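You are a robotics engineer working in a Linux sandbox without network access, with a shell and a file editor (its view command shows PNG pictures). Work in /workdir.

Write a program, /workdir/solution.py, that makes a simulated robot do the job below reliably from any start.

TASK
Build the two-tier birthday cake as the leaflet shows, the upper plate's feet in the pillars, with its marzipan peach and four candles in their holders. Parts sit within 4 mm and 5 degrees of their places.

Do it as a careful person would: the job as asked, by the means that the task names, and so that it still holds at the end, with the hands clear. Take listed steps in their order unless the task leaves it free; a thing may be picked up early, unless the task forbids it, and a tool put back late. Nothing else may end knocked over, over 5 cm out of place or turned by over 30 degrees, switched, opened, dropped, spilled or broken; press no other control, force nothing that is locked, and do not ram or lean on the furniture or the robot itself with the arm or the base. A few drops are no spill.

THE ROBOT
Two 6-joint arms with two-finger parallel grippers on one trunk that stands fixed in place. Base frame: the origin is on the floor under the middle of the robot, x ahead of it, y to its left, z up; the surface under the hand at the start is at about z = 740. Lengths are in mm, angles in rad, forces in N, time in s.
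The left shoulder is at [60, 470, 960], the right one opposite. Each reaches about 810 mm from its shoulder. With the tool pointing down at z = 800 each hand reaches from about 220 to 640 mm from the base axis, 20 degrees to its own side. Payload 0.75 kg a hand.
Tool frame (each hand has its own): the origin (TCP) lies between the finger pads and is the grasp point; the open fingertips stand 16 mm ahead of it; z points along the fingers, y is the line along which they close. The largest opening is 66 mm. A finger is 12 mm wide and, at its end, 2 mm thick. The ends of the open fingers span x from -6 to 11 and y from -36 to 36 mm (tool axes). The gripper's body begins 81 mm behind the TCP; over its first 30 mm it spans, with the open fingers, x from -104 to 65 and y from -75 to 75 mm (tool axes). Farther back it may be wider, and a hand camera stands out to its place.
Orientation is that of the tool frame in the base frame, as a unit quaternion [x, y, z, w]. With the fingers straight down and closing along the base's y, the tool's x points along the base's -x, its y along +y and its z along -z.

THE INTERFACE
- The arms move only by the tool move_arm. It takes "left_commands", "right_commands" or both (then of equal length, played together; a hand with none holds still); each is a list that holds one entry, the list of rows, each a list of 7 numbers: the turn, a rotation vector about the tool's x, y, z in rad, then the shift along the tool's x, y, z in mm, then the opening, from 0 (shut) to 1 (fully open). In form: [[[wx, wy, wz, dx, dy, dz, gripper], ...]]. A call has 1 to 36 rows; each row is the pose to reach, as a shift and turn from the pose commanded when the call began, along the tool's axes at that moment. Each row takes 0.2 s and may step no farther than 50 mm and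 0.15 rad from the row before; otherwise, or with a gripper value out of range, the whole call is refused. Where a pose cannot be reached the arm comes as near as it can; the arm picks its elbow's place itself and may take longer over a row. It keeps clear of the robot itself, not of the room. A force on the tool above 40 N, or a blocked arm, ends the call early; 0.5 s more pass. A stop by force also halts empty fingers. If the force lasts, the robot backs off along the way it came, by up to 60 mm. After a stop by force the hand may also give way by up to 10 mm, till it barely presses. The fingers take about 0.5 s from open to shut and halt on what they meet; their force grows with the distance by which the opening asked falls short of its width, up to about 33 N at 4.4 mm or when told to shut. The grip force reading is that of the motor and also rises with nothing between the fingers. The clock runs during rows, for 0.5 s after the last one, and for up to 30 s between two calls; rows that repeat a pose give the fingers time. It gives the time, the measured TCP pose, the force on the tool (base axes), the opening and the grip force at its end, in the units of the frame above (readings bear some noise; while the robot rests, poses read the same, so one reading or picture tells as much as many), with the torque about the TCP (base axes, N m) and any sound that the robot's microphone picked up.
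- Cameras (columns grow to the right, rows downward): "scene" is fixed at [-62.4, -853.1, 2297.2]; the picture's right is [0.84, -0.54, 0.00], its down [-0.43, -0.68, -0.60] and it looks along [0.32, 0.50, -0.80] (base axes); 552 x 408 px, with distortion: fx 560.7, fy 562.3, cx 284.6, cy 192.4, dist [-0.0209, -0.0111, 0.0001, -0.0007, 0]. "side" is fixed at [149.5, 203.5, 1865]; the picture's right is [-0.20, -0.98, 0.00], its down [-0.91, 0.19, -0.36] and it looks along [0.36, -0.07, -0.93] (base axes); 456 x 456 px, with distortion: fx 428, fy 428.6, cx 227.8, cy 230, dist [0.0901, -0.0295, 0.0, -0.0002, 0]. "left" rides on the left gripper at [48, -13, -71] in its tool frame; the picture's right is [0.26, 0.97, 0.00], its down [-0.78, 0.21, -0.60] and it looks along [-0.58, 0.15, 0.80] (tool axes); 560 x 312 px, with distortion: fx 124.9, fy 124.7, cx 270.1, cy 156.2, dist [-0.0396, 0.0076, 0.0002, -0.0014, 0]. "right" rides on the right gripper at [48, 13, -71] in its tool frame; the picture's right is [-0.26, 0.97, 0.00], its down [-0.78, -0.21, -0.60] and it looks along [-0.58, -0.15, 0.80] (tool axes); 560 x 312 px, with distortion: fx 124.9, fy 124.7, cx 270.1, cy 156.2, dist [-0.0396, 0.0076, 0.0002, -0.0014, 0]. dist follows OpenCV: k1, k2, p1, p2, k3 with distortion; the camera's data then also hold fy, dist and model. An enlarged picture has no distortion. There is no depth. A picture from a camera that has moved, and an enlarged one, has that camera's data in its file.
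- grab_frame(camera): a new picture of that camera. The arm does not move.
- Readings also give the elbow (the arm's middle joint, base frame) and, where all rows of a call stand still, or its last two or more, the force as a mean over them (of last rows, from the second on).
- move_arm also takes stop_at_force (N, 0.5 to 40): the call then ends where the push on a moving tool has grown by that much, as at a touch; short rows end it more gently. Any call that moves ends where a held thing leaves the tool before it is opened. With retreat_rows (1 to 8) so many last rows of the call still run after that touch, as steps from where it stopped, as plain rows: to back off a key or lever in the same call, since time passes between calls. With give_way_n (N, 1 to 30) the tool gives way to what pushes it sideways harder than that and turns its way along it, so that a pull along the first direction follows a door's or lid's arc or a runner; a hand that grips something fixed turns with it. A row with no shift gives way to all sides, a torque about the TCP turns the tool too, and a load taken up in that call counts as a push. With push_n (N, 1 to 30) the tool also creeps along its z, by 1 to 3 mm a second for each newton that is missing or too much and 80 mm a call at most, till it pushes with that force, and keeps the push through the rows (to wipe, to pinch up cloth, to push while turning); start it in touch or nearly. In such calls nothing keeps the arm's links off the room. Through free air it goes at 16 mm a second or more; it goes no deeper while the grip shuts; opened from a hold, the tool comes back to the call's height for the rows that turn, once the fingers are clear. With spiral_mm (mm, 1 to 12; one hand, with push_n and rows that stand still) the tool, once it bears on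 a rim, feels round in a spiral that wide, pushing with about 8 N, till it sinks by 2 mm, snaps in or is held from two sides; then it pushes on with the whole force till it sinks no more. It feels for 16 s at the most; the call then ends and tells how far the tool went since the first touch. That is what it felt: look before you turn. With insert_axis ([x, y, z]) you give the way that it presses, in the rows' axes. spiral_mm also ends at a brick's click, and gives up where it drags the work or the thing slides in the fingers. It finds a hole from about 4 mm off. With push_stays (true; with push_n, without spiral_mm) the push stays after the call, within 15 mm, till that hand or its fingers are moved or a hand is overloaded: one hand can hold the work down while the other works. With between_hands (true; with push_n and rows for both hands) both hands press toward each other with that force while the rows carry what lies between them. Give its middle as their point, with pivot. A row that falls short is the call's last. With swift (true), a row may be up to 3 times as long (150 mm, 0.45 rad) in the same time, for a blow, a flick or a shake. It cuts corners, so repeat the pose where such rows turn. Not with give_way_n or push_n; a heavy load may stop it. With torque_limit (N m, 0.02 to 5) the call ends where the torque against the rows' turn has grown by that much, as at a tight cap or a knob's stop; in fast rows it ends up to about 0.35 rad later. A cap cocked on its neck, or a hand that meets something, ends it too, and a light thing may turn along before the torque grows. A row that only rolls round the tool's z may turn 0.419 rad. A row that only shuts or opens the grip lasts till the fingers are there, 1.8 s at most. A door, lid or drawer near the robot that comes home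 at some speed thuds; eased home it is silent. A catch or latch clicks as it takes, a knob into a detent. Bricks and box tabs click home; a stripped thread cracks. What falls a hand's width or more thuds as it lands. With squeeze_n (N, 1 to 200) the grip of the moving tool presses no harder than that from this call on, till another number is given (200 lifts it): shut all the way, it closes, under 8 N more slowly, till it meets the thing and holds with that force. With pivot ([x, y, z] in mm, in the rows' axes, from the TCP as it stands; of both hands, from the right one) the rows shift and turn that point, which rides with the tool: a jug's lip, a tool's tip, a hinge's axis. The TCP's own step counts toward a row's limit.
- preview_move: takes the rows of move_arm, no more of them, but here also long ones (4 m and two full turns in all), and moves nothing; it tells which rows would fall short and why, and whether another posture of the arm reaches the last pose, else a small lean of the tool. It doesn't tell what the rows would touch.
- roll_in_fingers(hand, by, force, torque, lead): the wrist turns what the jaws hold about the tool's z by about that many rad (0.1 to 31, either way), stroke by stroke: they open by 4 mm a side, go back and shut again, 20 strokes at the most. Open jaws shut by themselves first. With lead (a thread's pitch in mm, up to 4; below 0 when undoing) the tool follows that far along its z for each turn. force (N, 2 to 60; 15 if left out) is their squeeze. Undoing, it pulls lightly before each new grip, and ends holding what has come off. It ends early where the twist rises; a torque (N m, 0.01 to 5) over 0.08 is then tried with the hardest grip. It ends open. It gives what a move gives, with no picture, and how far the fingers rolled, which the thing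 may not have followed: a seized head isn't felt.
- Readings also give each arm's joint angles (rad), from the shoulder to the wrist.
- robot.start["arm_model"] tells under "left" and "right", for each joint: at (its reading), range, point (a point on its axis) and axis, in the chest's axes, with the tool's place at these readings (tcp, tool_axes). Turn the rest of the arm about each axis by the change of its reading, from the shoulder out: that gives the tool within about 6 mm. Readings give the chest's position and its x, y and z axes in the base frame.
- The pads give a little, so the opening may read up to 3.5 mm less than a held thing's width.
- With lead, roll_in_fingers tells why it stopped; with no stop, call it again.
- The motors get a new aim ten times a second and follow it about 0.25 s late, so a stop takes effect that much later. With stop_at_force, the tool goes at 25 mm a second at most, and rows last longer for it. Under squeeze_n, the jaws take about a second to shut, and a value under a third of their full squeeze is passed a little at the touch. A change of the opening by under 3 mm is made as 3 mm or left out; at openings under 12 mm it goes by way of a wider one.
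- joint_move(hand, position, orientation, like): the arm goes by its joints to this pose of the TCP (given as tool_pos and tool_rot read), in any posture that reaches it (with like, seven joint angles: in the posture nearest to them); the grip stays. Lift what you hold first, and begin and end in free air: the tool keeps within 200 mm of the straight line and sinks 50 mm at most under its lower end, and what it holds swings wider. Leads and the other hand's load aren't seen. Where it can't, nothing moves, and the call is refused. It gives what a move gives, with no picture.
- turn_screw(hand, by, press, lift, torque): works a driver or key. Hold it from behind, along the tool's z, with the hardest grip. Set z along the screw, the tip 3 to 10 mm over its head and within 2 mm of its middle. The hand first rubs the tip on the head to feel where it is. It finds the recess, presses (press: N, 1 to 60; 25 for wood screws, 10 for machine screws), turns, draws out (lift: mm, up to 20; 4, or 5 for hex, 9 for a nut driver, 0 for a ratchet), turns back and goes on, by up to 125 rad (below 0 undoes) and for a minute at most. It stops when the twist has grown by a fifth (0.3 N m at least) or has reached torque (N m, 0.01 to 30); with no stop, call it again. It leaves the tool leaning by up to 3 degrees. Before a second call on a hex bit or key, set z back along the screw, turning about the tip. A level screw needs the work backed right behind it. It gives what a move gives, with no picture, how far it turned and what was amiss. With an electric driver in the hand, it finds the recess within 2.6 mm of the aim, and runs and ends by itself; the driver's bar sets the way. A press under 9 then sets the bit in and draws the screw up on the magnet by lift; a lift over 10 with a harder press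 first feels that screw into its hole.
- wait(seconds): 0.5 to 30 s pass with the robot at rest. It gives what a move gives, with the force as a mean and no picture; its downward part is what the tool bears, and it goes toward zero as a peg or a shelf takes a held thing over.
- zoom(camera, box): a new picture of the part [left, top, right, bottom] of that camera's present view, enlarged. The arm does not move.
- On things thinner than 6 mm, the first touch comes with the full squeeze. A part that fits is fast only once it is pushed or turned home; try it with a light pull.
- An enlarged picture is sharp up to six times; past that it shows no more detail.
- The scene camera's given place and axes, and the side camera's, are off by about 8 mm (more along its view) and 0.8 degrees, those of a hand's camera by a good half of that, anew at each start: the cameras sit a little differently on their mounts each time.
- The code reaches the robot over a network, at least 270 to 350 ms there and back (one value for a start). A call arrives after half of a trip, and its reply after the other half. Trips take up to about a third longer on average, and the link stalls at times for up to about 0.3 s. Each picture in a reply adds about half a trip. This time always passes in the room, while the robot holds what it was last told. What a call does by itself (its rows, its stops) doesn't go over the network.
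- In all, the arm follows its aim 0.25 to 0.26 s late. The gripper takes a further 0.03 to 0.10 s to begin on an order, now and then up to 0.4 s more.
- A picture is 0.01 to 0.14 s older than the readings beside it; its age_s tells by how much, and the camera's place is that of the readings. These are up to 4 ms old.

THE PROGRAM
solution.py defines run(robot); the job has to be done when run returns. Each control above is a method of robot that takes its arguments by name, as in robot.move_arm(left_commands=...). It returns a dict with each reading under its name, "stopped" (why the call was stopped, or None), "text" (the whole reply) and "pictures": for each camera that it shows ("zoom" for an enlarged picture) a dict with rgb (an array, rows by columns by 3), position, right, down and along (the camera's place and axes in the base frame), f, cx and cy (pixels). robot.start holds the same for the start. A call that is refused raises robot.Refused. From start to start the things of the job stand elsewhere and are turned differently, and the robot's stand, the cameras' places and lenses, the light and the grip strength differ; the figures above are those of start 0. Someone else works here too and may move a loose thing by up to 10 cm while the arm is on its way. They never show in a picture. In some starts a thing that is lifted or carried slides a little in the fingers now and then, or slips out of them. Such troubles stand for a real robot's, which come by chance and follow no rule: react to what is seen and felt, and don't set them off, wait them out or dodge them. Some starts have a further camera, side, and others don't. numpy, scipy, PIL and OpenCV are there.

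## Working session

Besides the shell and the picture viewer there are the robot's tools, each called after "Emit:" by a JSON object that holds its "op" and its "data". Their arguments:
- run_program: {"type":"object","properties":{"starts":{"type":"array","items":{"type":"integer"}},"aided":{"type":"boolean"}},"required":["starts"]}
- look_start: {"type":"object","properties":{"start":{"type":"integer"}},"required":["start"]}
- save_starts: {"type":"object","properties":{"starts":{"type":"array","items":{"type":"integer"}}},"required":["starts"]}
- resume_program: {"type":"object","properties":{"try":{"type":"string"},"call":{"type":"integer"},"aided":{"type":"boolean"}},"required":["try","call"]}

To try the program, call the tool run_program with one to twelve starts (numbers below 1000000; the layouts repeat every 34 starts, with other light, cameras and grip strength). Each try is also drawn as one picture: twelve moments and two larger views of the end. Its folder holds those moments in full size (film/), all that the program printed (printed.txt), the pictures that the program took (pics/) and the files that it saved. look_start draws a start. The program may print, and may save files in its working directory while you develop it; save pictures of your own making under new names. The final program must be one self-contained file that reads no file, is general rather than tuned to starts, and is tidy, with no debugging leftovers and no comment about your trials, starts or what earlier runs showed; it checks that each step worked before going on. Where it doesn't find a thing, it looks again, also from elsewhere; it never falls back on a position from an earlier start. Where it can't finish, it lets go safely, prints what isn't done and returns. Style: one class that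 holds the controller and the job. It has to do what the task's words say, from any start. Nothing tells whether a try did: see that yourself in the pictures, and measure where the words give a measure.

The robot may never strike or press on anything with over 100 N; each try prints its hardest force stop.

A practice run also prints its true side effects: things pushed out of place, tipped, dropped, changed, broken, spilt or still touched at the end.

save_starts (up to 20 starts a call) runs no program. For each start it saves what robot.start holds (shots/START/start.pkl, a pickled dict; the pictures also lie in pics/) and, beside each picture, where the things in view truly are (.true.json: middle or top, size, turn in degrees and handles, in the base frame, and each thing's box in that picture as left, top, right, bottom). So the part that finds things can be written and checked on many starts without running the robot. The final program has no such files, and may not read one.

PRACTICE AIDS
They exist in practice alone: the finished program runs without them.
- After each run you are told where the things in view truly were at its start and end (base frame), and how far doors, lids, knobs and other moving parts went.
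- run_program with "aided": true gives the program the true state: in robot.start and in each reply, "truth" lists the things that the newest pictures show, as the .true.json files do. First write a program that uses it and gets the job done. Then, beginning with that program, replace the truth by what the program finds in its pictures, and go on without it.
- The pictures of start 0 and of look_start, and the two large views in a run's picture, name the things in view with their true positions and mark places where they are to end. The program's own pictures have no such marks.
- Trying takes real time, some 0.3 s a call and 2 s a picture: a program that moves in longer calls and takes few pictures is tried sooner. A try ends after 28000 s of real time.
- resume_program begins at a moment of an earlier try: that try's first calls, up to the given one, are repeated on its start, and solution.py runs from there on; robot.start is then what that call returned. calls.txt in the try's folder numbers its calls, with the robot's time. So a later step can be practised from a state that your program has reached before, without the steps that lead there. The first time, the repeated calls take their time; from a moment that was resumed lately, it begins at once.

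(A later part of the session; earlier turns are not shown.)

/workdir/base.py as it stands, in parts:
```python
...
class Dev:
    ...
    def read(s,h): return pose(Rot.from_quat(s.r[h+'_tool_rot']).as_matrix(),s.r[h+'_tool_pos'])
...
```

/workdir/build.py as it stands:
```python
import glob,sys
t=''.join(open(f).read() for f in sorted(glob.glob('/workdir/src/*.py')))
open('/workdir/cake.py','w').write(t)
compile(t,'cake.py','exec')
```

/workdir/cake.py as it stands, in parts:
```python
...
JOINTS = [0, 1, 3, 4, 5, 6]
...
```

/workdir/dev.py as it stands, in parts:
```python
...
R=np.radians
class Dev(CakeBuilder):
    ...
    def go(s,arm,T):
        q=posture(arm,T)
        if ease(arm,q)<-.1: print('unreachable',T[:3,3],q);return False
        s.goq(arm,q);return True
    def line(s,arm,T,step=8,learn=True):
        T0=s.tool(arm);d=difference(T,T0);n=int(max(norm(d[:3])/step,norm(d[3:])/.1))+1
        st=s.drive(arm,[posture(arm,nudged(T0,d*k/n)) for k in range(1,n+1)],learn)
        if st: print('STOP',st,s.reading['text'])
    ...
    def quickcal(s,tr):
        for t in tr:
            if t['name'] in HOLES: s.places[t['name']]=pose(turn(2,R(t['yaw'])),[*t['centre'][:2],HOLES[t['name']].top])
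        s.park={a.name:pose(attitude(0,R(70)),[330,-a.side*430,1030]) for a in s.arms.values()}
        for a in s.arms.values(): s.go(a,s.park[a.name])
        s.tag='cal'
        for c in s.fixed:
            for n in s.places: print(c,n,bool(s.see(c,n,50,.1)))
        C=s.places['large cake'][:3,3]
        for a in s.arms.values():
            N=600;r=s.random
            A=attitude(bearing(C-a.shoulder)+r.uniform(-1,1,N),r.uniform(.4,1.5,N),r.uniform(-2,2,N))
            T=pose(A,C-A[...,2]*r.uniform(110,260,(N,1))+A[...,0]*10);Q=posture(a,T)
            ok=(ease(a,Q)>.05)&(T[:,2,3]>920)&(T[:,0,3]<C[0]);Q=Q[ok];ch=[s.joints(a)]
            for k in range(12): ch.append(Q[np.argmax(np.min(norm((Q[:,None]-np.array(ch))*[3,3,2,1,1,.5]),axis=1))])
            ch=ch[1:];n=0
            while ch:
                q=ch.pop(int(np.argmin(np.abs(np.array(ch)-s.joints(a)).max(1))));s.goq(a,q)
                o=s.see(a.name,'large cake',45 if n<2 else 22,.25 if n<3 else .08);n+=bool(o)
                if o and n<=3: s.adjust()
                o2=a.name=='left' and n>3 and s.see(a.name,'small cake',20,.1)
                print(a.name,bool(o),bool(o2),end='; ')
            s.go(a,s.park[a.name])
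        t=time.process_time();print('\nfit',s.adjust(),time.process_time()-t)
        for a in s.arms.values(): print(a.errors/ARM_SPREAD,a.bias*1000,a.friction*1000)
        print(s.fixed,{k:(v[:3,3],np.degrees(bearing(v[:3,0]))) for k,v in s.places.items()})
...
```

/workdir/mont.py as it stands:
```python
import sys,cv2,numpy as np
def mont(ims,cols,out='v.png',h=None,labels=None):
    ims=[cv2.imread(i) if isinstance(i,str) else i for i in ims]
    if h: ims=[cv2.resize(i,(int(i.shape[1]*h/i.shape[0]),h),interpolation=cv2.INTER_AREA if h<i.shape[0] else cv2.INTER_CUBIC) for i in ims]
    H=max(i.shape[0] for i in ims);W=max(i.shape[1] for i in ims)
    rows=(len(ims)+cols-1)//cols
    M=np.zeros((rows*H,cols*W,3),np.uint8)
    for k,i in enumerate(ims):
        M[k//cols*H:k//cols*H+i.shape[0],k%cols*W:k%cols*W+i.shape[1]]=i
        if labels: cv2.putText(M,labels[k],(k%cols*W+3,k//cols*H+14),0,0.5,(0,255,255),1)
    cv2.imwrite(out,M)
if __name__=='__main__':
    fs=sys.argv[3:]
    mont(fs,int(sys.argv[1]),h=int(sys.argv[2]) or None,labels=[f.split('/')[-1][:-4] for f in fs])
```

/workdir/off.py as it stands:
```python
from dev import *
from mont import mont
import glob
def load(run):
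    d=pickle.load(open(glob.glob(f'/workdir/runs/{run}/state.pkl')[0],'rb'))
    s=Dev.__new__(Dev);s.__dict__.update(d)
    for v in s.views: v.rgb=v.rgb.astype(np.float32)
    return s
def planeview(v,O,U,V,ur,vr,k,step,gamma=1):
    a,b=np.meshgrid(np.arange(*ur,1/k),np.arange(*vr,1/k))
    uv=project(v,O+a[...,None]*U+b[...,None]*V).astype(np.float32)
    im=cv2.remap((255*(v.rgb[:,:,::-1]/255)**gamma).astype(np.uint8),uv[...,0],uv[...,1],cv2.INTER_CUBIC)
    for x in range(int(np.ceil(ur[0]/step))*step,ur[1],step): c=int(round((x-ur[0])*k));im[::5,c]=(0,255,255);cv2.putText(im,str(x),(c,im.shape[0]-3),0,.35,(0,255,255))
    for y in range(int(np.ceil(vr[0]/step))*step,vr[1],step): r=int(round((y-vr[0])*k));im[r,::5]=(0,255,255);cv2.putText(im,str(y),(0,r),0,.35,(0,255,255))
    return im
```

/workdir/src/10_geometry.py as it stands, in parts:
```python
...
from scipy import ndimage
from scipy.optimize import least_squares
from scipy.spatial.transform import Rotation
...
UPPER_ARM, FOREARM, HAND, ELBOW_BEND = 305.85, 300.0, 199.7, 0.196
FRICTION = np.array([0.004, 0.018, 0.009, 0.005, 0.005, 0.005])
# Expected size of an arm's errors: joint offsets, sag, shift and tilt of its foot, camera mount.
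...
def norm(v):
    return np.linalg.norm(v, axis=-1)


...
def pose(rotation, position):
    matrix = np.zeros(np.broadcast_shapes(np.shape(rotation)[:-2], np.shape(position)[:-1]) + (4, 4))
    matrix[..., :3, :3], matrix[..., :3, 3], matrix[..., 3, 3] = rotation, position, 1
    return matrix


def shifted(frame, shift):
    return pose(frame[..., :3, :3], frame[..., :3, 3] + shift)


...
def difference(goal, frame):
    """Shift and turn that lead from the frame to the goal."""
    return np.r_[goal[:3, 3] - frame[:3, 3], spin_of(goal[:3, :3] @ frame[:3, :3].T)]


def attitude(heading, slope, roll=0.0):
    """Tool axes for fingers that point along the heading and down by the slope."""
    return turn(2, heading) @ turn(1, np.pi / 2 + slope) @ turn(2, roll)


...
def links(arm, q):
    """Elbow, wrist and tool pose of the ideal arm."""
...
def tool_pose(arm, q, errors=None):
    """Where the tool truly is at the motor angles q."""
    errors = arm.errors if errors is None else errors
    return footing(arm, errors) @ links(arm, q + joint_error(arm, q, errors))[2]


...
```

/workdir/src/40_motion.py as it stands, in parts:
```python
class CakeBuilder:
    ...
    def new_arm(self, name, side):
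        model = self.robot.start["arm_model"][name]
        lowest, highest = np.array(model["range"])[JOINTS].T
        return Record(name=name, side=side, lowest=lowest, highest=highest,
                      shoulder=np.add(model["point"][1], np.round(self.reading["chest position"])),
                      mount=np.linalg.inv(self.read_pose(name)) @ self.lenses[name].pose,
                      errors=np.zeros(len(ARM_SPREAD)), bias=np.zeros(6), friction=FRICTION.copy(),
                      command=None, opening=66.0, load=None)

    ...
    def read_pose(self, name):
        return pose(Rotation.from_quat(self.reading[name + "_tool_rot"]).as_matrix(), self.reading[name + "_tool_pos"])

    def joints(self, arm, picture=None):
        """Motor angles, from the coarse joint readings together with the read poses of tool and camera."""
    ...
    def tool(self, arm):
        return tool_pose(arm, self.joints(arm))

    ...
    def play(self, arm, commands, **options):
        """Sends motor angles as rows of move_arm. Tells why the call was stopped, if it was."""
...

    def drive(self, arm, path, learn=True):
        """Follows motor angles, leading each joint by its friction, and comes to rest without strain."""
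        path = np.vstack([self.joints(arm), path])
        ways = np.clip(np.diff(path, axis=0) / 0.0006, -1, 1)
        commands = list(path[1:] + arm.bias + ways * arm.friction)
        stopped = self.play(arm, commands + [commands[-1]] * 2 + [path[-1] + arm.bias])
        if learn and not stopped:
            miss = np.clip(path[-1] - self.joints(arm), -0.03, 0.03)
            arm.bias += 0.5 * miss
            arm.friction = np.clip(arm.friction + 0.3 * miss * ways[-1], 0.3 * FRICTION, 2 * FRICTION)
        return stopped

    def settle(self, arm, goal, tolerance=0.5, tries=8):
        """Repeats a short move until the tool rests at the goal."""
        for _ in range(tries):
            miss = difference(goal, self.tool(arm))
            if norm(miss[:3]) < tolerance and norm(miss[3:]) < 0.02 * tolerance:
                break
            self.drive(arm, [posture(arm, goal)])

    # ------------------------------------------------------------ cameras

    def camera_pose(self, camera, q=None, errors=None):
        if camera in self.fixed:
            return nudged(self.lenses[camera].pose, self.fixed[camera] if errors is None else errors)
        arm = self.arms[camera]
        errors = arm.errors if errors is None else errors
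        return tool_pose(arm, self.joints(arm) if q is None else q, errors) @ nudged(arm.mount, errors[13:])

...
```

View /workdir/v.png

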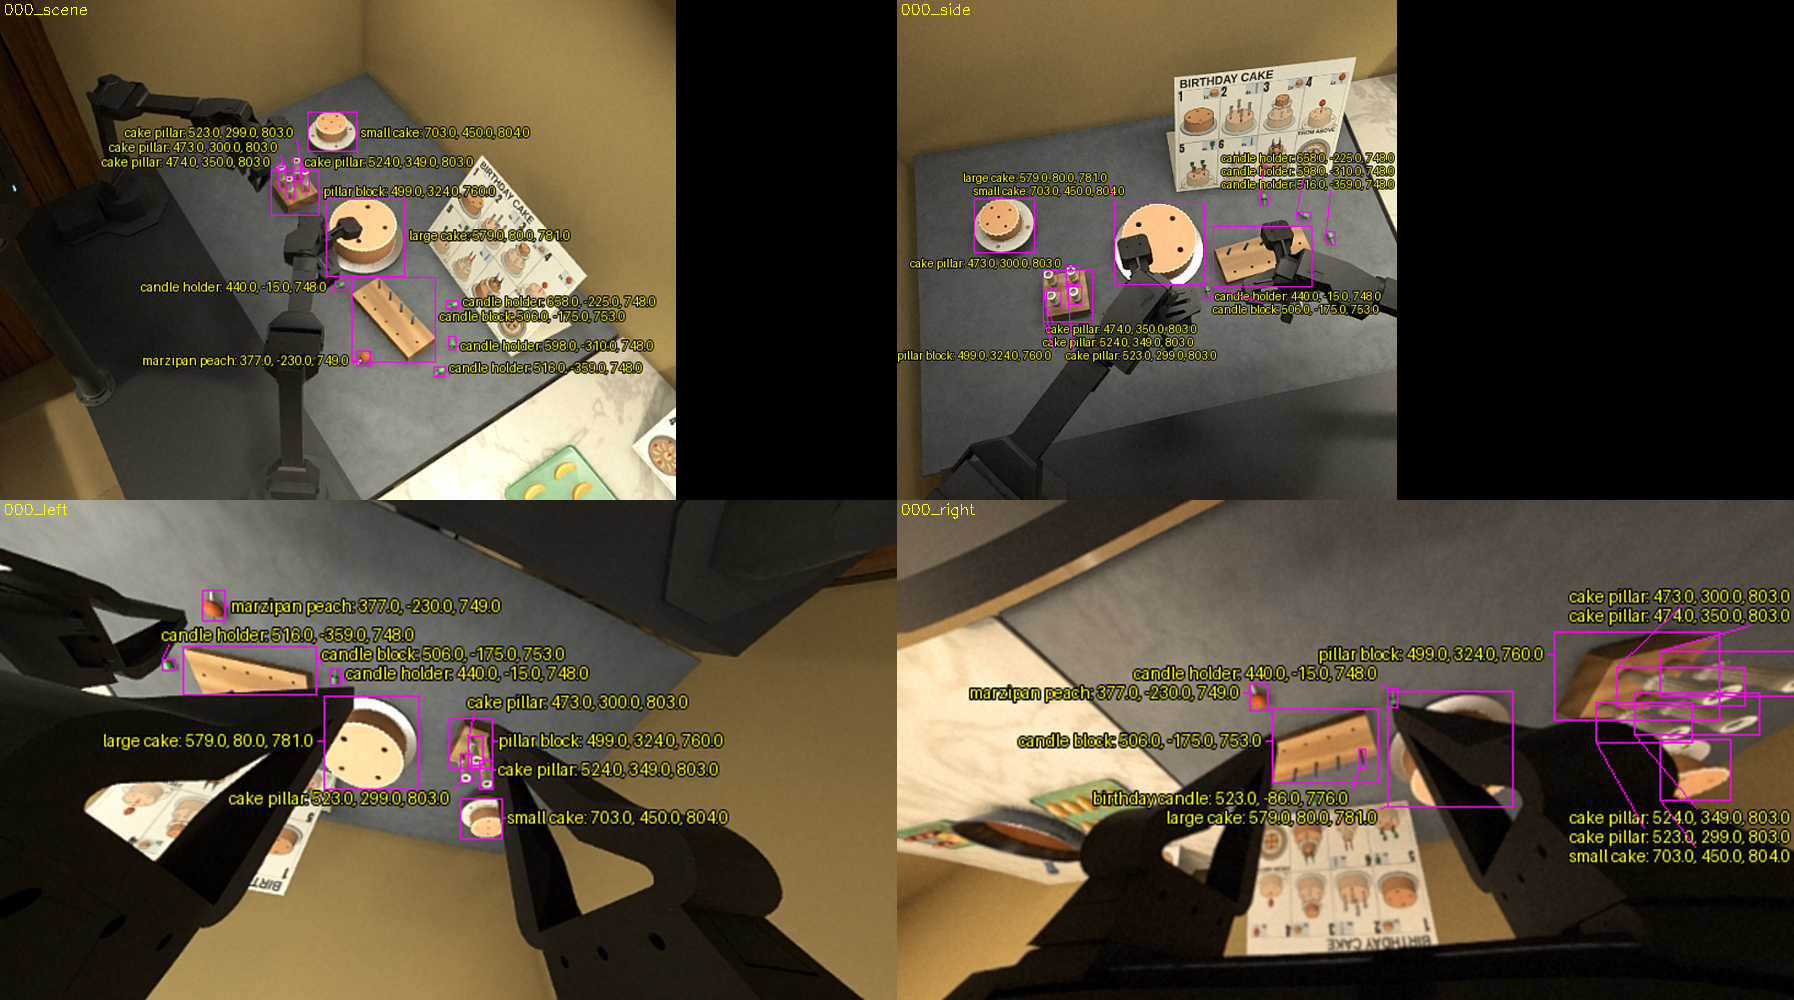

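```bash
cd /workdir; cat runs/006_start13/solution.py; cat runs/006_start13/printed.txt | tail -30; python3 -c "
from off import *
s=load('006_start13')
for i,v in enumerate(s.views): print(i,v.tag,v.camera,v.focal.round(),v.pose[:3,3].round(),end=' | ')
"
```

```text
import sys,os; sys.path.insert(0,'/workdir')
from dev import *
from truth import truth
def run(robot):
    s=Dev(robot);tr=truth(int(os.getcwd().split('start')[-1]))
    try:
        s.quickcal(tr)
        a=s.L;T=pose(attitude(R(-30),R(50)),[540,100,950]);s.go(a,T)
        for k in range(14):
            T=shifted(T,s.random.normal(0,1,3)*(1 if k%2 else 8));e=[]
            for i in range(4):
                s.drive(a,[posture(a,T)]);d=difference(T,s.tool(a));e.append('%.2f/%.2f'%(norm(d[:3]),np.degrees(norm(d[3:]))))
            print(e,((posture(a,T)-s.joints(a))*1000).round(1),(a.bias*1000).round(),(a.friction*1000).round(1))
        s.go(a,s.park['left'])
        a=s.R;eye=s.camera_pose('scene')[:3,3];P=np.array([480,-200,980.]);v=unit(P-eye)
        for tag,ax in (('side',1),('top',0)):
            best=[]
            for an in np.arange(0,6.28,.1):
              for sg in (1,-1):
                z=across(v).T@[np.cos(an),np.sin(an)]
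                A=np.c_[np.cross(sg*v,z),sg*v,z] if ax==1 else np.c_[sg*v,np.cross(z,sg*v),z]
                best.append((min(ease(a,posture(a,pose(A,P))),.4)-.1*z[2],pose(A,P)))
            T=max(best,key=lambda b:b[0])[1];s.go(a,T);s.settle(a,T)
            for w in (66,20,0):
                s.grip(a,w);s.tag=tag+str(w);s.look('scene',outward(T,[0,0,-25]),10);s.look('scene',outward(T,[-10,0,-80]),120)
        C=s.places['large cake'][:3,3];s.go(a,s.park['right'])
        a=s.L;s.go(a,pose(attitude(R(-40),R(45),R(160)),C+[-20,20,130]));s.go(a,pose(attitude(R(-40),R(45),R(160)),C+[0,0,60]))
        for w in (66,30,0):
            s.grip(a,w);s.tag='own'+str(w);s.look('left',outward(s.tool(a),[[0,w/2,5],[0,-w/2,5]]),15)
    finally: s.save()
side small cake True
side large cake True
left True False; left True False; left True False; left True False; left True False; left True False; left True True; left True True; left True False; left True False; left True False; left True True; right True False; right True False; right True False; right True False; right True False; right True False; right True False; right True False; right True False; right True False; right True False; right True False; 
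fit 0.5317484030831194 0.48089841
[-0.66 -0.4  -0.73  0.84 -0.18 -0.12 -0.23 -0.4  -0.23  0.24 -0.2  -0.58  1.21  0.07  0.45  0.47  0.3  -0.09 -0.01] [  8.6    3.46  -3.96 -14.16   2.69  12.87] [ 1.2   9.76  4.12  1.5   6.53 10.  ]
[-0.88  0.13  0.49  0.54  0.37 -0.14 -0.17 -0.17  0.53 -0.27 -0.02  0.18 -1.09 -0.08 -0.11  0.2   0.23  0.58 -0.01] [ 1.93 -0.33 -1.13 -5.5  -0.93  1.52] [1.2  8.89 2.96 1.5  3.12 7.87]
{'scene': array([-6.69, -1.52, -4.17,  0.  ,  0.  , -0.  ]), 'side': array([ -1.54,   2.48, -11.98,  -0.  ,   0.  ,  -0.  ])} {'small cake': (array([599.98, 424.87, 832.88]), np.float64(-91.40543163799909)), 'large cake': (array([579.34,  27.52, 822.13]), np.float64(-90.09274296407219))}
['11.55/1.26', '3.09/0.32', '0.96/0.21', '0.94/0.24'] [-0.9  0.2  1.7  2.5 -0.4 -6.3] [  1. -10.  -2.  -9.  -2.   4.] [ 3.  15.5  5.2  2.7  7.7  4.6]
['1.97/0.30', '0.58/0.14', '1.39/0.33', '0.43/0.29'] [-0.1  1.2 -1.8 -1.   3.3 -3.7] [  0.  -9.   2. -11.  -3.   5.] [ 3.1 15.6  7.6  2.3  5.8  2.3]
['3.25/0.39', '0.74/0.31', '1.43/0.12', '1.36/0.42'] [-1.   2.3 -2.7  2.7 -4.5  2.2] [  1. -10.  -2.  -7.  -2.   4.] [ 3.2 17.6  4.8  2.3  1.5  1.5]
['1.37/0.19', '0.94/0.24', '1.40/0.46', '0.89/0.28'] [-0.5  0.4  0.5 -3.6 -5.1  4.3] [  1.  -8.  -2. -10.  -3.   9.] [ 2.9 18.5  5.2  2.6  1.5  2.8]
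['1.64/0.27', '1.06/0.20', '1.27/0.22', '0.99/0.17'] [ 0.7 -1.4  0.4 -1.1 -1.8  1.6] [  1. -10.  -2. -10.  -2.   6.] [ 3.3 19.   5.2  1.8  1.8  4.2]
['1.76/0.37', '1.00/0.27', '0.97/0.05', '0.57/0.34'] [ 0.9 -0.1  1.7 -5.9 -0.4 11.1] [  1. -10.   0. -14.  -3.  10.] [ 2.6 19.1  5.9  4.4  1.6  6.1]
['1.07/0.44', '0.74/0.17', '0.56/0.29', '1.26/0.35'] [  0.3   0.9   0.7 -12.4   0.6  11.9] [  2.  -9.  -0. -17.  -2.  13.] [ 2.7 18.8  5.9  5.2  1.6  5.1]
['2.20/0.32', '0.42/0.36', '0.36/0.26', '0.70/0.09'] [ 1.3  0.5  0.  -1.8 -1.9  2.1] [  2.  -9.  -2. -20.  -5.  15.] [ 2.6 18.8  6.9  3.   2.1  2.1]
['0.38/0.26', '1.38/0.41', '0.92/0.19', '0.40/0.18'] [ 0.9  0.5 -0.4 -2.   1.3 -0.4] [  3.  -9.  -2. -20.   1.  14.] [ 3.2 18.2  6.1  6.3  2.7  3.6]
['0.58/0.42', '0.77/0.25', '0.51/0.19', '1.40/0.32'] [-0.3 -1.7  1.  -1.8 -4.8  0.8] [  1. -10.  -1. -13.  -2.   7.] [ 2.8 17.4  5.4  1.5  1.5  4.3]
['0.50/0.30', '1.90/0.45', '0.37/0.27', '0.46/0.29'] [ 0.2  0.2  1.5  1.4 -3.7  3.5] [  1.  -9.   1. -13.  -3.   8.] [ 3.3 17.5  5.3  4.1  1.5  7. ]
['1.06/0.44', '0.50/0.28', '0.34/0.12', '0.54/0.37'] [ -0.3   0.2   0.8   5.4  -2.9 -10.3] [  2.  -9.   2. -13.  -4.   4.] [ 3.2 17.5  5.1  2.4  1.5  1.5]
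['1.60/0.45', '0.73/0.22', '0.63/0.13', '0.58/0.20'] [ 0.3 -0.  -0.1 -6.1 -1.   4.6] [  1.  -9.  -1. -13.  -3.   9.] [ 2.7 18.4  6.8  4.   2.4  4.1]
['1.21/0.28', '0.62/0.17', '0.78/0.19', '0.66/0.13'] [-0.   1.1 -0.3  3.5 -0.5 -1.9] [  1.  -9.  -0. -12.  -2.   8.] [ 2.7 19.8  7.7  2.6  2.2  1.9]
grip 66 65.9 0.0 None
grip 20 19.5 0.0 None
grip 0 0.0 17.1 None
grip 66 65.6 0.1 None
grip 20 19.8 0.0 None
grip 0 0.0 17.2 None
grip 66 65.9 0.0 None
grip 30 30.1 0.0 None
grip 0 0.0 17.6 None
0 cal scene [2465. 2465.] [ 360. -748. 1457.] | 1 cal scene [2472. 2472.] [ 360. -748. 1457.] | 2 cal side [2607. 2607.] [ 387.  221. 1862.] | 3 cal side [2227. 2227.] [ 387.  221. 1862.] | 4 cal left [394. 394.] [ 411.   99. 1048.] | 5 cal left [323. 323.] [ 481.  111. 1036.] | 6 cal left [720. 720.] [561. 305. 903.] | 7 cal left [505. 505.] [ 477.  238. 1034.] | 8 cal left [422. 422.] [448. 205. 975.] | 9 cal left [718. 718.] [279. -67. 923.] | 10 cal left [706. 706.] [279. -67. 923.] | 11 cal left [471. 471.] [ 469.    1. 1071.] | 12 cal left [709. 709.] [ 469.    1. 1071.] | 13 cal left [435. 435.] [426.  64. 996.] | 14 cal left [684. 684.] [426.  64. 996.] | 15 cal left [532. 532.] [ 603.  244. 1017.] | 16 cal left [547. 547.] [456. 253. 947.] | 17 cal left [718. 718.] [329. 198. 933.] | 18 cal left [530. 530.] [344.  76. 983.] | 19 cal left [701. 701.] [344.  76. 983.] | 20 cal right [528. 528.] [ 395. -157. 1004.] | 21 cal right [270. 270.] [502. -76. 984.] | 22 cal right [505. 505.] [ 515. -228.  958.] | 23 cal right [572. 572.] [ 415.   48. 1102.] | 24 cal right [490. 490.] [ 423.   -0. 1041.] | 25 cal right [714. 714.] [285. -62. 928.] | 26 cal right [689. 689.] [291.  51. 936.] | 27 cal right [603. 603.] [ 399. -204.  943.] | 28 cal right [622. 622.] [ 486. -117. 1109.] | 29 cal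 right [720. 720.] [ 550. -254.  914.] | 30 cal right [484. 484.] [ 354. -142.  977.] | 31 cal right [510. 510.] [327. -15. 988.] | 32 side66 scene [2470. 2470.] [ 353. -750. 1453.] | 33 side66 scene [1238. 1238.] [ 353. -750. 1453.] | 34 side20 scene [2470. 2470.] [ 353. -750. 1453.] | 35 side20 scene [1238. 1238.] [ 353. -750. 1453.] | 36 side0 scene [2470. 2470.] [ 353. -750. 1453.] | 37 side0 scene [1238. 1238.] [ 353. -750. 1453.] | 38 top66 scene [2470. 2470.] [ 353. -750. 1453.] | 39 top66 scene [1221. 1221.] [ 353. -750. 1453.] | 40 top20 scene [2470. 2470.] [ 353. -750. 1453.] | 41 top20 scene [1221. 1221.] [ 353. -750. 1453.] | 42 top0 scene [2470. 2470.] [ 353. -750. 1453.] | 43 top0 scene [1221. 1221.] [ 353. -750. 1453.] | 44 own66 left [517. 517.] [582.  57. 959.] | 45 own30 left [742. 742.] [582.  57. 959.] | 46 own0 left [742. 742.] [582.  57. 959.] | 
```

```bash
cd /workdir; python3 - <<'E'
import re
p='src/40_motion.py';t=open(p).read()
a=t.index('    def drive(');b=t.index('    # ------------------------------------------------------------ cameras')
t=t[:a]+'''    def drive(self, arm, path, rest=1):
        """Follows motor angles, leading each joint by its friction, and learns how far the joints trail."""
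        commands, last = [], self.joints(arm)
        for q in path:
            arm.way = np.where(np.abs(q - last) > 1e-5, np.sign(q - last), arm.way)
            commands.append(q + arm.bias + arm.way * FRICTION)
            last = q
        stopped = self.play(arm, commands + commands[-1:] * rest)
        arm.bias = np.clip(arm.bias + last - self.joints(arm), -0.06, 0.06)
        return stopped

    def steer(self, arm, goal, point, stride=1.0):
        """One short step toward the goal. Reversing a joint shakes the arm, so that is avoided where it can be."""
        q = self.joints(arm)
        frames = tool_pose(arm, q + np.vstack([np.zeros(6), 1e-4 * np.eye(6)])) @ pose(np.eye(3), point)
        slope = np.array([difference(frame, frames[0]) * LEVER / 1e-4 for frame in frames[1:]]).T
        miss = difference(goal @ pose(np.eye(3), point), frames[0]) * LEVER
        options = []
        for way in itertools.product((-1.0, 1.0), repeat=6):
            step, left = nnls(np.vstack([slope * way, 25 * np.eye(6)]), np.r_[miss, np.zeros(6)])
            shake = min(1.2, 0.15 * np.sum(norm(slope.T) * np.abs(way - arm.way) * FRICTION))
            options.append((left ** 2 + shake ** 2, step * way))
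        step = min(options, key=lambda option: option[0])[1]
        self.drive(arm, [q + step * min(1.0, stride / max(norm(slope @ step), 1e-9))], rest=0)

    def settle(self, arm, goal, point=(0.0, 0.0, 0.0), tolerance=0.5, tries=15):
        """Takes short steps until a point of the tool rests where the goal has it."""
        for count in range(tries):
            miss = norm(difference(goal @ pose(np.eye(3), point), self.tool(arm) @ pose(np.eye(3), point)) * LEVER)
            if miss < tolerance:
                break
            self.steer(arm, goal, point, max(1.0, miss / 2))
        return count, miss

'''+t[b:]
t=t.replace("friction=FRICTION.copy(),","way=np.zeros(6),")
open(p,'w').write(t)
p='src/10_geometry.py';t=open(p).read()
t=t.replace("import least_squares","import least_squares, nnls").replace("FRICTION = np.array([0.004, 0.018, 0.009, 0.005, 0.005, 0.005])","FRICTION = np.array([0.003, 0.017, 0.007, 0.003, 0.003, 0.003])\nLEVER = np.array([1.0, 1.0, 1.0, 30.0, 30.0, 30.0])")
open(p,'w').write(t)
p='dev.py';t=open(p).read()
t=t.replace("range(1,n+1)],learn)","range(1,n+1)])").replace(",a.friction*1000","")
open(p,'w').write(t)
E
python3 build.py
cat > solution.py <<'E'
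import sys,os; sys.path.insert(0,'/workdir')
from dev import *
def run(robot):
    s=Dev(robot);a=s.L
    s.go(s.R,pose(attitude(0,R(70)),[330,-430,1030]))
    for k in range(8):
        T=pose(attitude(R(s.random.uniform(-60,0)),R(s.random.uniform(45,75))),[500,170,960]+s.random.uniform(-30,30,3))
        s.go(a,shifted(T,[0,0,30]));s.line(a,shifted(T,[0,0,3]),5)
        e0=difference(T,s.tool(a));n,m=s.settle(a,T);e1=difference(T,s.tool(a))
        E=[];c0=links(a,a.command)[2][:3,3]-links(a,s.joints(a))[2][:3,3];S=[]
        st=(1,2)[k%2]
        for i in range(1,11):
            G=shifted(T,[0,0,-i*st]);s.steer(a,G,(0,0,0),st+1);E.append(difference(G,s.tool(a)));S.append(links(a,a.command)[2][:3,3]-links(a,s.joints(a))[2][:3,3]-c0)
        E=np.array(E)
        print(e0[:3],n,round(m,2),e1[:3],'| st',st,'rms',np.sqrt((E[:,:3]**2).mean(0)),'max',norm(E[:,:2]).max().round(2),'deg',np.degrees(norm(E[:,3:])).max().round(2),'strain',np.abs(S).max(0))
E
```

```text
(no output)
```

Emit:
{"op": "run_program", "data": {"starts": [13,20]}}

```text
start 13: the program ran to its end; ended at 229 s after 191 calls; force stops 0; side effects: none; picture: runs/009_start13/film.png
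truly, at the start (base frame, mm): cake pillar middle [533.0, 293.0, 803.0], turned -102.0 degrees; cake pillar middle [523.0, 244.0, 803.0], turned -102.0 degrees; cake pillar middle [582.0, 282.0, 803.0], turned -102.0 degrees; cake pillar middle [572.0, 233.0, 803.0], turned -102.0 degrees; small cake middle [599.0, 428.0, 804.0], turned -91.0 degrees; candle holder middle [643.0, -231.0, 748.0], turned 145.0 degrees; birthday candle middle [569.0, -138.0, 776.0], turned -92.0 degrees; candle holder middle [527.0, -414.0, 748.0], turned 98.0 degrees; birthday candle middle [567.0, -183.0, 776.0], turned -92.0 degrees; candle holder middle [562.0, -422.0, 748.0], turned 116.0 degrees; birthday candle middle [565.0, -228.0, 776.0], turned -92.0 degrees; candle holder middle [457.0, -389.0, 748.0], turned 93.0 degrees; birthday candle middle [564.0, -273.0, 776.0], turned -92.0 degrees; marzipan peach middle [386.0, -246.0, 749.0], turned 137.0 degrees; large cake middle [579.0, 30.0, 781.0], turned -90.0 degrees; pillar block middle [552.0, 263.0, 760.0], turned -102.0 degrees
truly, at the end (base frame, mm): cake pillar middle [533.0, 293.0, 803.0], turned -102.0 degrees; cake pillar middle [523.0, 244.0, 803.0], turned -102.0 degrees; cake pillar middle [582.0, 282.0, 803.0], turned -102.0 degrees; cake pillar middle [572.0, 233.0, 803.0], turned -102.0 degrees; small cake middle [599.0, 428.0, 804.0], turned -91.0 degrees; candle holder middle [643.0, -231.0, 748.0], turned 145.0 degrees; birthday candle middle [569.0, -138.0, 776.0], turned -92.0 degrees; candle holder middle [527.0, -414.0, 748.0], turned 98.0 degrees; birthday candle middle [567.0, -183.0, 776.0], turned -92.0 degrees; candle holder middle [562.0, -422.0, 748.0], turned 116.0 degrees; birthday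 candle middle [565.0, -228.0, 776.0], turned -92.0 degrees; candle holder middle [457.0, -389.0, 748.0], turned 93.0 degrees; birthday candle middle [564.0, -273.0, 776.0], turned -92.0 degrees; marzipan peach middle [386.0, -246.0, 749.0], turned 137.0 degrees; pillar block middle [552.0, 263.0, 760.0], turned -102.0 degrees; large cake middle [579.0, 30.0, 781.0], turned -90.0 degrees
[-1.09 -1.55 -2.27] 1 0.35 [-0.03  0.26  0.08] | st 1 rms [0.53 0.45 1.13] max 1.22 deg 0.73 strain [2.17 2.66 2.05]
[-0.38 -0.33 -5.25] 14 1.08 [-0.53  0.6  -1.3 ] | st 2 rms [0.42 0.36 1.29] max 1.11 deg 3.55 strain [2.27 1.83 4.05]
[-0.23 -0.14 -4.78] 14 1.39 [-0.83 -0.24 -0.34] | st 1 rms [0.6  0.57 0.61] max 1.61 deg 1.42 strain [1.2  3.66 4.05]
[-0.65  0.55 -2.42] 14 1.17 [ 0.95 -0.89  1.34] | st 2 rms [0.76 0.62 2.16] max 1.64 deg 3.72 strain [2.2  1.28 6.41]
[-0.03 -0.15 -3.23] 14 1.16 [-0.21 -0.16  0.68] | st 1 rms [0.65 0.51 1.16] max 1.37 deg 2.3 strain [1.73 2.38 4.59]
[ 1.02  1.18 -3.88] 14 0.97 [0.47 0.27 0.53] | st 2 rms [0.91 0.54 1.8 ] max 1.62 deg 3.68 strain [2.06 2.88 4.16]
[-0.08 -0.18 -3.6 ] 3 0.44 [ 0.02 -0.38 -0.05] | st 1 rms [0.2  0.44 0.55] max 0.98 deg 0.69 strain [0.43 0.99 1.65]
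[ 0.58  1.25 -3.36] 14 0.88 [ 0.07 -0.38 -0.03] | st 2 rms [0.65 0.66 1.21] max 1.97 deg 1.83 strain [ 1.47  1.83 15.43]

start 20: the program ran to its end; ended at 261 s after 217 calls; force stops 0; side effects: none; picture: runs/009_start20/film.png
truly, at the start (base frame, mm): cake pillar middle [428.0, 344.0, 803.0], turned -117.0 degrees; cake pillar middle [405.0, 300.0, 803.0], turned -117.0 degrees; cake pillar middle [472.0, 321.0, 803.0], turned -117.0 degrees; cake pillar middle [449.0, 277.0, 803.0], turned -117.0 degrees; small cake middle [635.0, 451.0, 804.0], turned -58.0 degrees; candle holder middle [603.0, -272.0, 748.0], turned 136.0 degrees; birthday candle middle [509.0, -113.0, 776.0], turned -90.0 degrees; candle holder middle [556.0, -157.0, 748.0], turned 124.0 degrees; birthday candle middle [509.0, -158.0, 776.0], turned -90.0 degrees; candle holder middle [410.0, -287.0, 747.0], turned 175.0 degrees; birthday candle middle [509.0, -203.0, 776.0], turned -90.0 degrees; candle holder middle [386.0, -240.0, 748.0], turned -21.0 degrees; birthday candle middle [509.0, -248.0, 776.0], turned -90.0 degrees; marzipan peach middle [419.0, -223.0, 761.0], turned -27.0 degrees; large cake middle [529.0, 80.0, 781.0], turned -90.0 degrees; candle block middle [484.0, -200.0, 753.0], turned -90.0 degrees
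truly, at the end (base frame, mm): cake pillar middle [428.0, 344.0, 803.0], turned -117.0 degrees; cake pillar middle [405.0, 300.0, 803.0], turned -117.0 degrees; cake pillar middle [472.0, 321.0, 803.0], turned -117.0 degrees; cake pillar middle [449.0, 277.0, 803.0], turned -117.0 degrees; small cake middle [635.0, 451.0, 804.0], turned -58.0 degrees; candle holder middle [603.0, -272.0, 748.0], turned 136.0 degrees; birthday candle middle [509.0, -113.0, 776.0], turned -90.0 degrees; candle holder middle [556.0, -157.0, 748.0], turned 124.0 degrees; birthday candle middle [509.0, -158.0, 776.0], turned -90.0 degrees; candle holder middle [410.0, -287.0, 747.0], turned 175.0 degrees; birthday candle middle [509.0, -203.0, 776.0], turned -90.0 degrees; candle holder middle [386.0, -240.0, 748.0], turned -21.0 degrees; birthday candle middle [509.0, -248.0, 776.0], turned -90.0 degrees; marzipan peach middle [419.0, -223.0, 761.0], turned -27.0 degrees; large cake middle [529.0, 80.0, 781.0], turned -90.0 degrees; pillar block middle [439.0, 311.0, 760.0], turned -117.0 degrees
[-0.68 -1.38 -5.13] 14 2.44 [ 2.93 -1.27  3.94] | st 1 rms [0.86 0.99 1.3 ] max 3.04 deg 2.36 strain [1.52 2.25 3.24]
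[ 0.41  1.18 -3.33] 14 2.49 [-2.11 -0.32 -1.31] | st 2 rms [0.41 0.6  1.21] max 1.21 deg 1.9 strain [1.44 2.97 9.75]
[-0.64 -1.02 -7.8 ] 14 1.21 [0.13 0.34 0.76] | st 1 rms [0.89 0.56 1.03] max 1.39 deg 2.14 strain [1.94 2.22 4.86]
[ 0.56 -0.69 -4.99] 14 2.01 [ 1.07  0.18 -0.23] | st 2 rms [0.89 0.52 0.99] max 2.02 deg 2.85 strain [2.5  1.35 2.  ]
[-0.2  -1.36 -5.34] 14 1.41 [-1.21 -0.85  0.45] | st 1 rms [0.4  0.91 0.63] max 1.96 deg 2.16 strain [1.52 1.7  3.65]
[ 0.33  1.43 -2.2 ] 14 1.27 [0.15 1.29 0.19] | st 2 rms [0.71 0.68 1.11] max 2.11 deg 3.24 strain [2.14 1.93 4.01]
[ 1.27  0.33 -4.89] 14 1.5 [ 0.28 -0.01  1.58] | st 1 rms [0.56 0.65 0.45] max 1.64 deg 0.9 strain [1.18 1.37 1.05]
[-0.44 -0.39 -2.62] 14 0.99 [0.77 0.21 0.51] | st 2 rms [0.91 0.71 3.35] max 1.81 deg 1.3 strain [ 2.29  1.75 22.57]
```

```bash
cd /workdir; cat > solution.py <<'E'
import sys,os; sys.path.insert(0,'/workdir')
from dev import *
class D(Dev):
    def drive(s,a,path,rest=1):
        q0=s.joints(a);u0=a.command.copy();st=super().drive(a,path,rest)
        s.log.append((s.tag,q0,u0,np.array(path[-1]),a.command.copy(),s.joints(a),difference(links(a,a.command)[2],links(a,u0)[2]),np.array(s.reading['left_contact_force'])));return st
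def run(robot):
    s=D(robot);a=s.L
    s.go(s.R,pose(attitude(0,R(70)),[330,-430,1030]))
    for k in range(4):
        T=pose(attitude(R(s.random.uniform(-60,0)),R(s.random.uniform(45,75))),[500,170,960]+s.random.uniform(-30,30,3))
        s.tag='go';s.go(a,shifted(T,[0,0,30]));s.line(a,shifted(T,[0,0,3]),5)
        s.tag='se';n,m=s.settle(a,T)
        st=(1,2)[k%2];s.tag='d%d'%st
        for i in range(1,11):
            G=shifted(T,[0,0,-i*st]);s.steer(a,G,(0,0,0),st+1)
    pickle.dump(s.log,open('log.pkl','wb'))
E
```

```text
(no output)
```

Emit:
{"op": "run_program", "data": {"starts": [20]}}

```text
start 20: the program ran to its end; ended at 109 s after 89 calls; force stops 0; side effects: none; picture: runs/010_start20/film.png
truly, at the start (base frame, mm): cake pillar middle [428.0, 344.0, 803.0], turned -117.0 degrees; cake pillar middle [405.0, 300.0, 803.0], turned -117.0 degrees; cake pillar middle [472.0, 321.0, 803.0], turned -117.0 degrees; cake pillar middle [449.0, 277.0, 803.0], turned -117.0 degrees; small cake middle [635.0, 451.0, 804.0], turned -58.0 degrees; candle holder middle [603.0, -272.0, 748.0], turned 136.0 degrees; birthday candle middle [509.0, -113.0, 776.0], turned -90.0 degrees; candle holder middle [556.0, -157.0, 748.0], turned 124.0 degrees; birthday candle middle [509.0, -158.0, 776.0], turned -90.0 degrees; candle holder middle [410.0, -287.0, 747.0], turned 175.0 degrees; birthday candle middle [509.0, -203.0, 776.0], turned -90.0 degrees; candle holder middle [386.0, -240.0, 748.0], turned -21.0 degrees; birthday candle middle [509.0, -248.0, 776.0], turned -90.0 degrees; marzipan peach middle [419.0, -223.0, 761.0], turned -27.0 degrees; large cake middle [529.0, 80.0, 781.0], turned -90.0 degrees; candle block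 middle [484.0, -200.0, 753.0], turned -90.0 degrees
truly, at the end (base frame, mm): cake pillar middle [428.0, 344.0, 803.0], turned -117.0 degrees; cake pillar middle [405.0, 300.0, 803.0], turned -117.0 degrees; cake pillar middle [472.0, 321.0, 803.0], turned -117.0 degrees; cake pillar middle [449.0, 277.0, 803.0], turned -117.0 degrees; small cake middle [635.0, 451.0, 804.0], turned -58.0 degrees; candle holder middle [603.0, -272.0, 748.0], turned 136.0 degrees; birthday candle middle [509.0, -113.0, 776.0], turned -90.0 degrees; candle holder middle [556.0, -157.0, 748.0], turned 124.0 degrees; birthday candle middle [509.0, -158.0, 776.0], turned -90.0 degrees; candle holder middle [410.0, -287.0, 747.0], turned 175.0 degrees; birthday candle middle [509.0, -203.0, 776.0], turned -90.0 degrees; candle holder middle [386.0, -240.0, 748.0], turned -21.0 degrees; birthday candle middle [509.0, -248.0, 776.0], turned -90.0 degrees; marzipan peach middle [419.0, -223.0, 761.0], turned -27.0 degrees; large cake middle [529.0, 80.0, 781.0], turned -90.0 degrees; pillar block middle [439.0, 311.0, 760.0], turned -117.0 degrees
```

```bash
cd /workdir; python3 - <<'E'
import pickle,numpy as np
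L=pickle.load(open('runs/010_start20/log.pkl','rb'))
f=lambda v:' '.join('%4.0f'%(x*1000) for x in v)
for tag,q0,u0,g,u,q,d,F in L[1:55]:
    print(tag,'want',f(g-q0),'|du',f(u-u0),'|dq',f(q-q0),'|e',f(u-q),'| %.1f'%np.linalg.norm(d[:3]))
print(L[10][1],L[40][1])
E
```

```text
go want -133    3  146 -332 -742 -335 |du -136   20  151 -334 -744 -338 |dq -131   10  145 -333 -736 -329 |e   -5   10    8   -2   -9   -9 | 150.7
go want   -2   17   59  -32  -84   37 |du   -2   17   59  -32  -84   43 |dq   -4   14   61  -28  -87   26 |e   -2   13    6   -6   -6    8 | 22.9
se want    0    4    1    2   -2    1 |du    0    4    1    8   -2    1 |dq   -1    5    0    7    0    7 |e   -1   12    6   -5   -9    3 | 2.6
se want    0    2    1    0   -4   -3 |du    0    2    1    0   -4   -9 |dq   -0    0    1    2   -5   -4 |e   -1   13    6   -6   -8   -2 | 1.0
se want   -0    2    0    0   -0   -2 |du   -0    2    0    0   -0   -2 |dq   -0    0    4   -2   -5   -1 |e   -1   15    2   -4   -3   -2 | 0.9
se want    0    0    0   -1   -2    0 |du    0    0    0   -7   -2    0 |dq   -1   -0    2   -2   -2   -7 |e    0   15    0   -9   -3    5 | 1.0
se want    0    0    0    4   -4    3 |du    0    0    0   10   -4    9 |dq   -0    3   -0    7    0   11 |e    0   12    0   -6   -7    4 | 1.5
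se want    1   -1   -1   -3    1   -0 |du    7  -35  -15   -9    7   -6 |dq    2    1  -12   -5    2   -2 |e    5  -24   -2  -10   -2   -1 | 24.6
se want    0    0    0    2    8   -2 |du    0    0    0    8    8   -2 |dq    1   -1   -3    1    9    0 |e    4  -23    1   -3   -3   -2 | 2.0
se want    0    0    4   -3    0    0 |du    0    0   18   -9    0    0 |dq    0   -0    9    0   -0   -9 |e    3  -22   10  -12   -3    7 | 8.3
se want    0    0    0   -7    0    9 |du    0    0    0   -7    0   15 |dq    1   -0    1  -15    0   19 |e    2  -22    9   -4   -3    2 | 0.9
d1 want    0    0    5   -3   -9    4 |du    0    0    5   -3  -15    4 |dq   -0   -1    3   -0   -6    3 |e    2  -22   11   -6  -12    2 | 1.4
d1 want    0    0    7   -5  -11    3 |du    0    0    7   -5  -11    3 |dq    0   -1   11   -7  -15    4 |e    2  -21    8   -5   -8    2 | 1.6
d1 want    0    0    5   -6   -8    6 |du    0    0    5   -6   -8    6 |dq    0   -0    2   -2   -2    1 |e    2  -20   11   -8  -15    7 | 0.8
d1 want    0    0    8   -8  -13    8 |du    0    0    8   -8  -13    8 |dq   -0   -0    7   -7  -17    4 |e    2  -20   11   -9  -11   10 | 1.4
d1 want    0    0    6   -5   -5    8 |du    0    0    6   -5   -5    8 |dq    0   -0   11   -1  -12    7 |e    2  -20    6  -13   -3   11 | 1.9
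d1 want    0    0    1   -9   -1    7 |du    0    0    1   -9   -1    7 |dq   -0   -1    1   -8   -1    5 |e    2  -19    6  -14   -3   14 | 0.9
d1 want    0    0    6   -6   -9    8 |du    0    0    6   -6   -9    8 |dq   -0   -0    5  -14   -7   14 |e    2  -19    6   -5   -5    7 | 1.1
d1 want    0    0    6    2  -10    3 |du    0    0    6    8  -10    3 |dq    1   -1    4    7   -6    7 |e    1  -18    8   -4   -9    3 | 2.2
d1 want   -4    0    8    0  -16    0 |du  -10    0    8    0  -16    0 |dq   -6   -0    7    5  -14   -0 |e   -3  -18    9   -9  -11    3 | 4.3
d1 want    0    0    6    1  -12   -7 |du    0    0    6    1  -12  -13 |dq   -0   -0    4    2  -10  -16 |e   -2  -17   11  -10  -13    6 | 1.6
go want  -81  136 -442  115  535   27 |du  -81  170 -456  115  541   33 |dq  -83  138 -436  113  531   37 |e   -1   15  -10   -8   -2    2 | 63.5
go want    2   10   66  -11  -76   17 |du    8   10   80  -17  -82   17 |dq    2   12   66  -13  -79   14 |e    4   12    4  -12   -5    5 | 28.7
se want    0    1    2   -0   -0    2 |du    0    1    2   -0   -0    2 |dq    0    0    5   -2   -3    2 |e    4   12    1  -10   -3    5 | 1.0
d2 want    0    3    2   -1   -2    5 |du    0    3    2   -1   -2    5 |dq    2    2    2   -5   -4    7 |e    2   14    1   -6   -0    4 | 2.2
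d2 want    0    3    4   -2   -1    4 |du    0    3    4   -2   -1    4 |dq    1    3    4   -0   -3    0 |e    1   14    1   -7    1    8 | 3.0
d2 want    0    2    3   -5   -2    7 |du    0    2    3   -5   -2    7 |dq   -0    5    0    0    3    5 |e    2   11    4  -12   -4   10 | 2.3
d2 want    0    1    3   -4   -5    4 |du    0    1    3   -4   -5    4 |dq   -0    1    1   -3   -2    3 |e    2   10    7  -13   -7   10 | 1.1
d2 want    0    1    5   -1   -7    3 |du    0    1    5   -1   -7    3 |dq    0    0    2   -0   -5   -0 |e    2   11    9  -14   -9   14 | 2.1
d2 want    0    3    5   -2   -5    4 |du    0    3    5   -2   -5    4 |dq    0    0   11   -9   -7   16 |e    1   14    4   -7   -7    1 | 3.0
d2 want    1    3    4    0   -9   -1 |du    1    3    4    0   -9   -7 |dq    2    4    3   -3   -9    0 |e    0   13    5   -4   -6   -6 | 2.8
d2 want    0    1    5   -0   -5    1 |du    0    1    5   -0   -5    7 |dq    0   -0    9   -1   -7    2 |e    0   14    2   -3   -4   -1 | 2.2
d2 want    0    2    3   -2   -5    2 |du    0    2    3   -2   -5    2 |dq   -0    5    0    5   -0   -0 |e    0   11    4   -9   -9    2 | 1.6
d2 want    0    0    3   -7   -6    3 |du    0    0    3   -7   -6    3 |dq    0    2   -0   -4   -5    2 |e   -0    9    8  -12  -10    3 | 1.1
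go want   73  -88  136 -302 -288  200 |du   73 -122  136 -302 -288  200 |dq   74  -81  134 -314 -286  207 |e   -2  -32   10   -1  -12   -4 | 64.1
go want   -2   20   54  -50  -66   71 |du   -8   54   54  -50  -66   71 |dq   -5   11   52  -36  -65   58 |e   -4   11   12  -14  -13    9 | 43.6
se want    0    6    2    0   -4    0 |du    0    6    2    0   -4    0 |dq   -1    6    5  -11   -7   12 |e   -3   11    9   -3   -9   -2 | 4.0
se want    0    2    2    3   -4   -2 |du    0    2    2    9   -4   -8 |dq   -1    0    9    4  -12   -3 |e   -3   13    2    2   -2   -7 | 2.6
se want   -0    2    0    0   -5   -0 |du   -0    2    0    0   -5   -0 |dq   -0    2    0   -0    0    1 |e   -3   12    1    2   -6   -9 | 1.0
se want    0    0    0   -2   -5    0 |du    0    0    0   -8   -5    0 |dq    0    3   -0    1    0   -5 |e   -3    9    1   -6  -11   -4 | 1.3
se want    1   -1   -2   -1    2    1 |du    7  -35  -16   -1    8    7 |dq    0    0   -4    6   -3   -4 |e    4  -26  -11  -14   -0    7 | 25.9
se want    1   -1   -1   -2    4    1 |du    1   -1   -1   -2    4    1 |dq    2   -0   -2   -9    1    5 |e    3  -27  -10   -7    3    3 | 1.0
se want    0   -1    0   -0    6    2 |du    0   -1    0   -0    6    2 |dq    0   -1   -1    0   -0   -0 |e    3  -26   -9   -8    8    5 | 1.0
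se want    0    0    0    1    5    0 |du    0    0    0    7    5    0 |dq    1   -1   -2    9   14    2 |e    2  -25   -7   -9   -1    3 | 1.3
se want   -0    2   -1   -4   -0   -1 |du   -6   36   -1  -10   -6   -7 |dq   -3   -0   -2   -7   -7   -6 |e   -1   12   -6  -12    0    3 | 19.5
se want    0    2    0    7    2   -3 |du    0    2    0   13    8   -3 |dq   -1    2    0    1    2    6 |e   -1   12   -6    0    6   -6 | 2.9
se want    2    1    0    0    3   -0 |du    8    1    0    0    3   -0 |dq    3   -0   -0    8    2   -6 |e    4   13   -6   -8    7   -1 | 4.3
se want    0    1    0   -3    2    0 |du    0    1    0   -9    2    0 |dq    2    2   -0    2    7  -12 |e    2   12   -6  -19    3   12 | 1.1
se want    0    2   -3   -6    4    6 |du    0    2   -3   -6    4   12 |dq    0    3   -2   -9    0   14 |e    2   11   -7  -15    6   10 | 1.0
se want    0    0   -3   -1    6    2 |du    0    0   -3   -1    6    2 |dq    0    1   -5   -1   14    4 |e    2   10   -4  -15   -2    8 | 1.0
se want    1    1   -2   -1    0    1 |du    1    1   -2   -1    0    1 |dq    2    1   -2   -1    2    1 |e    1   10   -4  -14   -4    8 | 0.9
d1 want    0    2   -1   -1    0    1 |du    0    2   -1   -1    0    1 |dq    0    1   -1   -0    0   -0 |e    1   11   -4  -15   -4    9 | 0.9
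d1 want    0    3    0    0    1    1 |du    0    3    0    0    1    1 |dq    0    1   -0   -5    0    4 |e    1   13   -3  -11   -3    6 | 1.8
d1 want    1    3    0    0    1    1 |du    1    3    0    0    1    1 |dq    1    5    0   -8   -2    9 |e    1   12   -4   -3    0   -1 | 2.0
[ 0.75574665  0.24638824  1.64613935 -0.35281837  0.66677371  0.5882791 ] [ 0.74473456  0.35276942  1.57957355 -0.67524083  0.61581181  0.99107154]
```

```bash
cd /workdir; cat > solution.py <<'E'
import sys,os; sys.path.insert(0,'/workdir')
from dev import *
def run(robot):
    s=Dev(robot);a=s.L;log=[]
    def rec(tag): log.append((tag,a.command.copy(),np.array(s.reading['left_joint angles'])[JOINTS],s.joints(a),s.read_pose('left'),s.reading['time']))
    def jm(q):
        T=links(a,q)[2];t=time.time()
        s.reading=robot.joint_move(hand='left',position=T[:3,3].tolist(),orientation=Rotation.from_matrix(T[:3,:3]).as_quat().tolist(),like=np.insert(q,2,0).tolist());a.command=q.copy();s.dt=time.time()-t
    s.go(s.R,pose(attitude(0,R(70)),[330,-430,1030]))
    T=pose(attitude(R(-20),R(55)),[540,130,1000]);s.go(a,T);q0=a.command.copy()
    d=np.array([.0015,.004,.002,.003,.002,.003]);d/=norm(difference(links(a,q0+d)[2],links(a,q0)[2])[:3])
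    for k in range(10): jm(q0-FRICTION*5);jm(q0);rec('jm big')
    print(s.reading['text'],s.dt)
    q=q0.copy()
    for k in range(14): q=q+d*1.5;jm(q);rec('jm 1.5')
    print(s.dt)
    for k in range(8): s.play(a,[q]);rec('zero')
    for st in (.3,.6,1.,1.5,3):
        q=q0.copy();jm(q-FRICTION*5);jm(q)
        for k in range(16): q=q+d*st;s.play(a,[q]);rec('ramp %.1f'%st)
    for tag in dict.fromkeys(l[0] for l in log):
        L=[l for l in log if l[0]==tag][1:]
        P=np.array([difference(links(a,l[3])[2],links(a,l[1])[2]) for l in L])
        print(tag,'e',(np.mean([l[1]-l[3] for l in L],0)*1000).round(1),(np.std([l[1]-l[3] for l in L],0)*1000).round(1),'pos',P[:,:3].std(0),P[:,3:].std(0)*1000,'dt',L[-1][5]-L[-2][5])
    pickle.dump(log,open('log.pkl','wb'))
E
```

```text
(no output)
```

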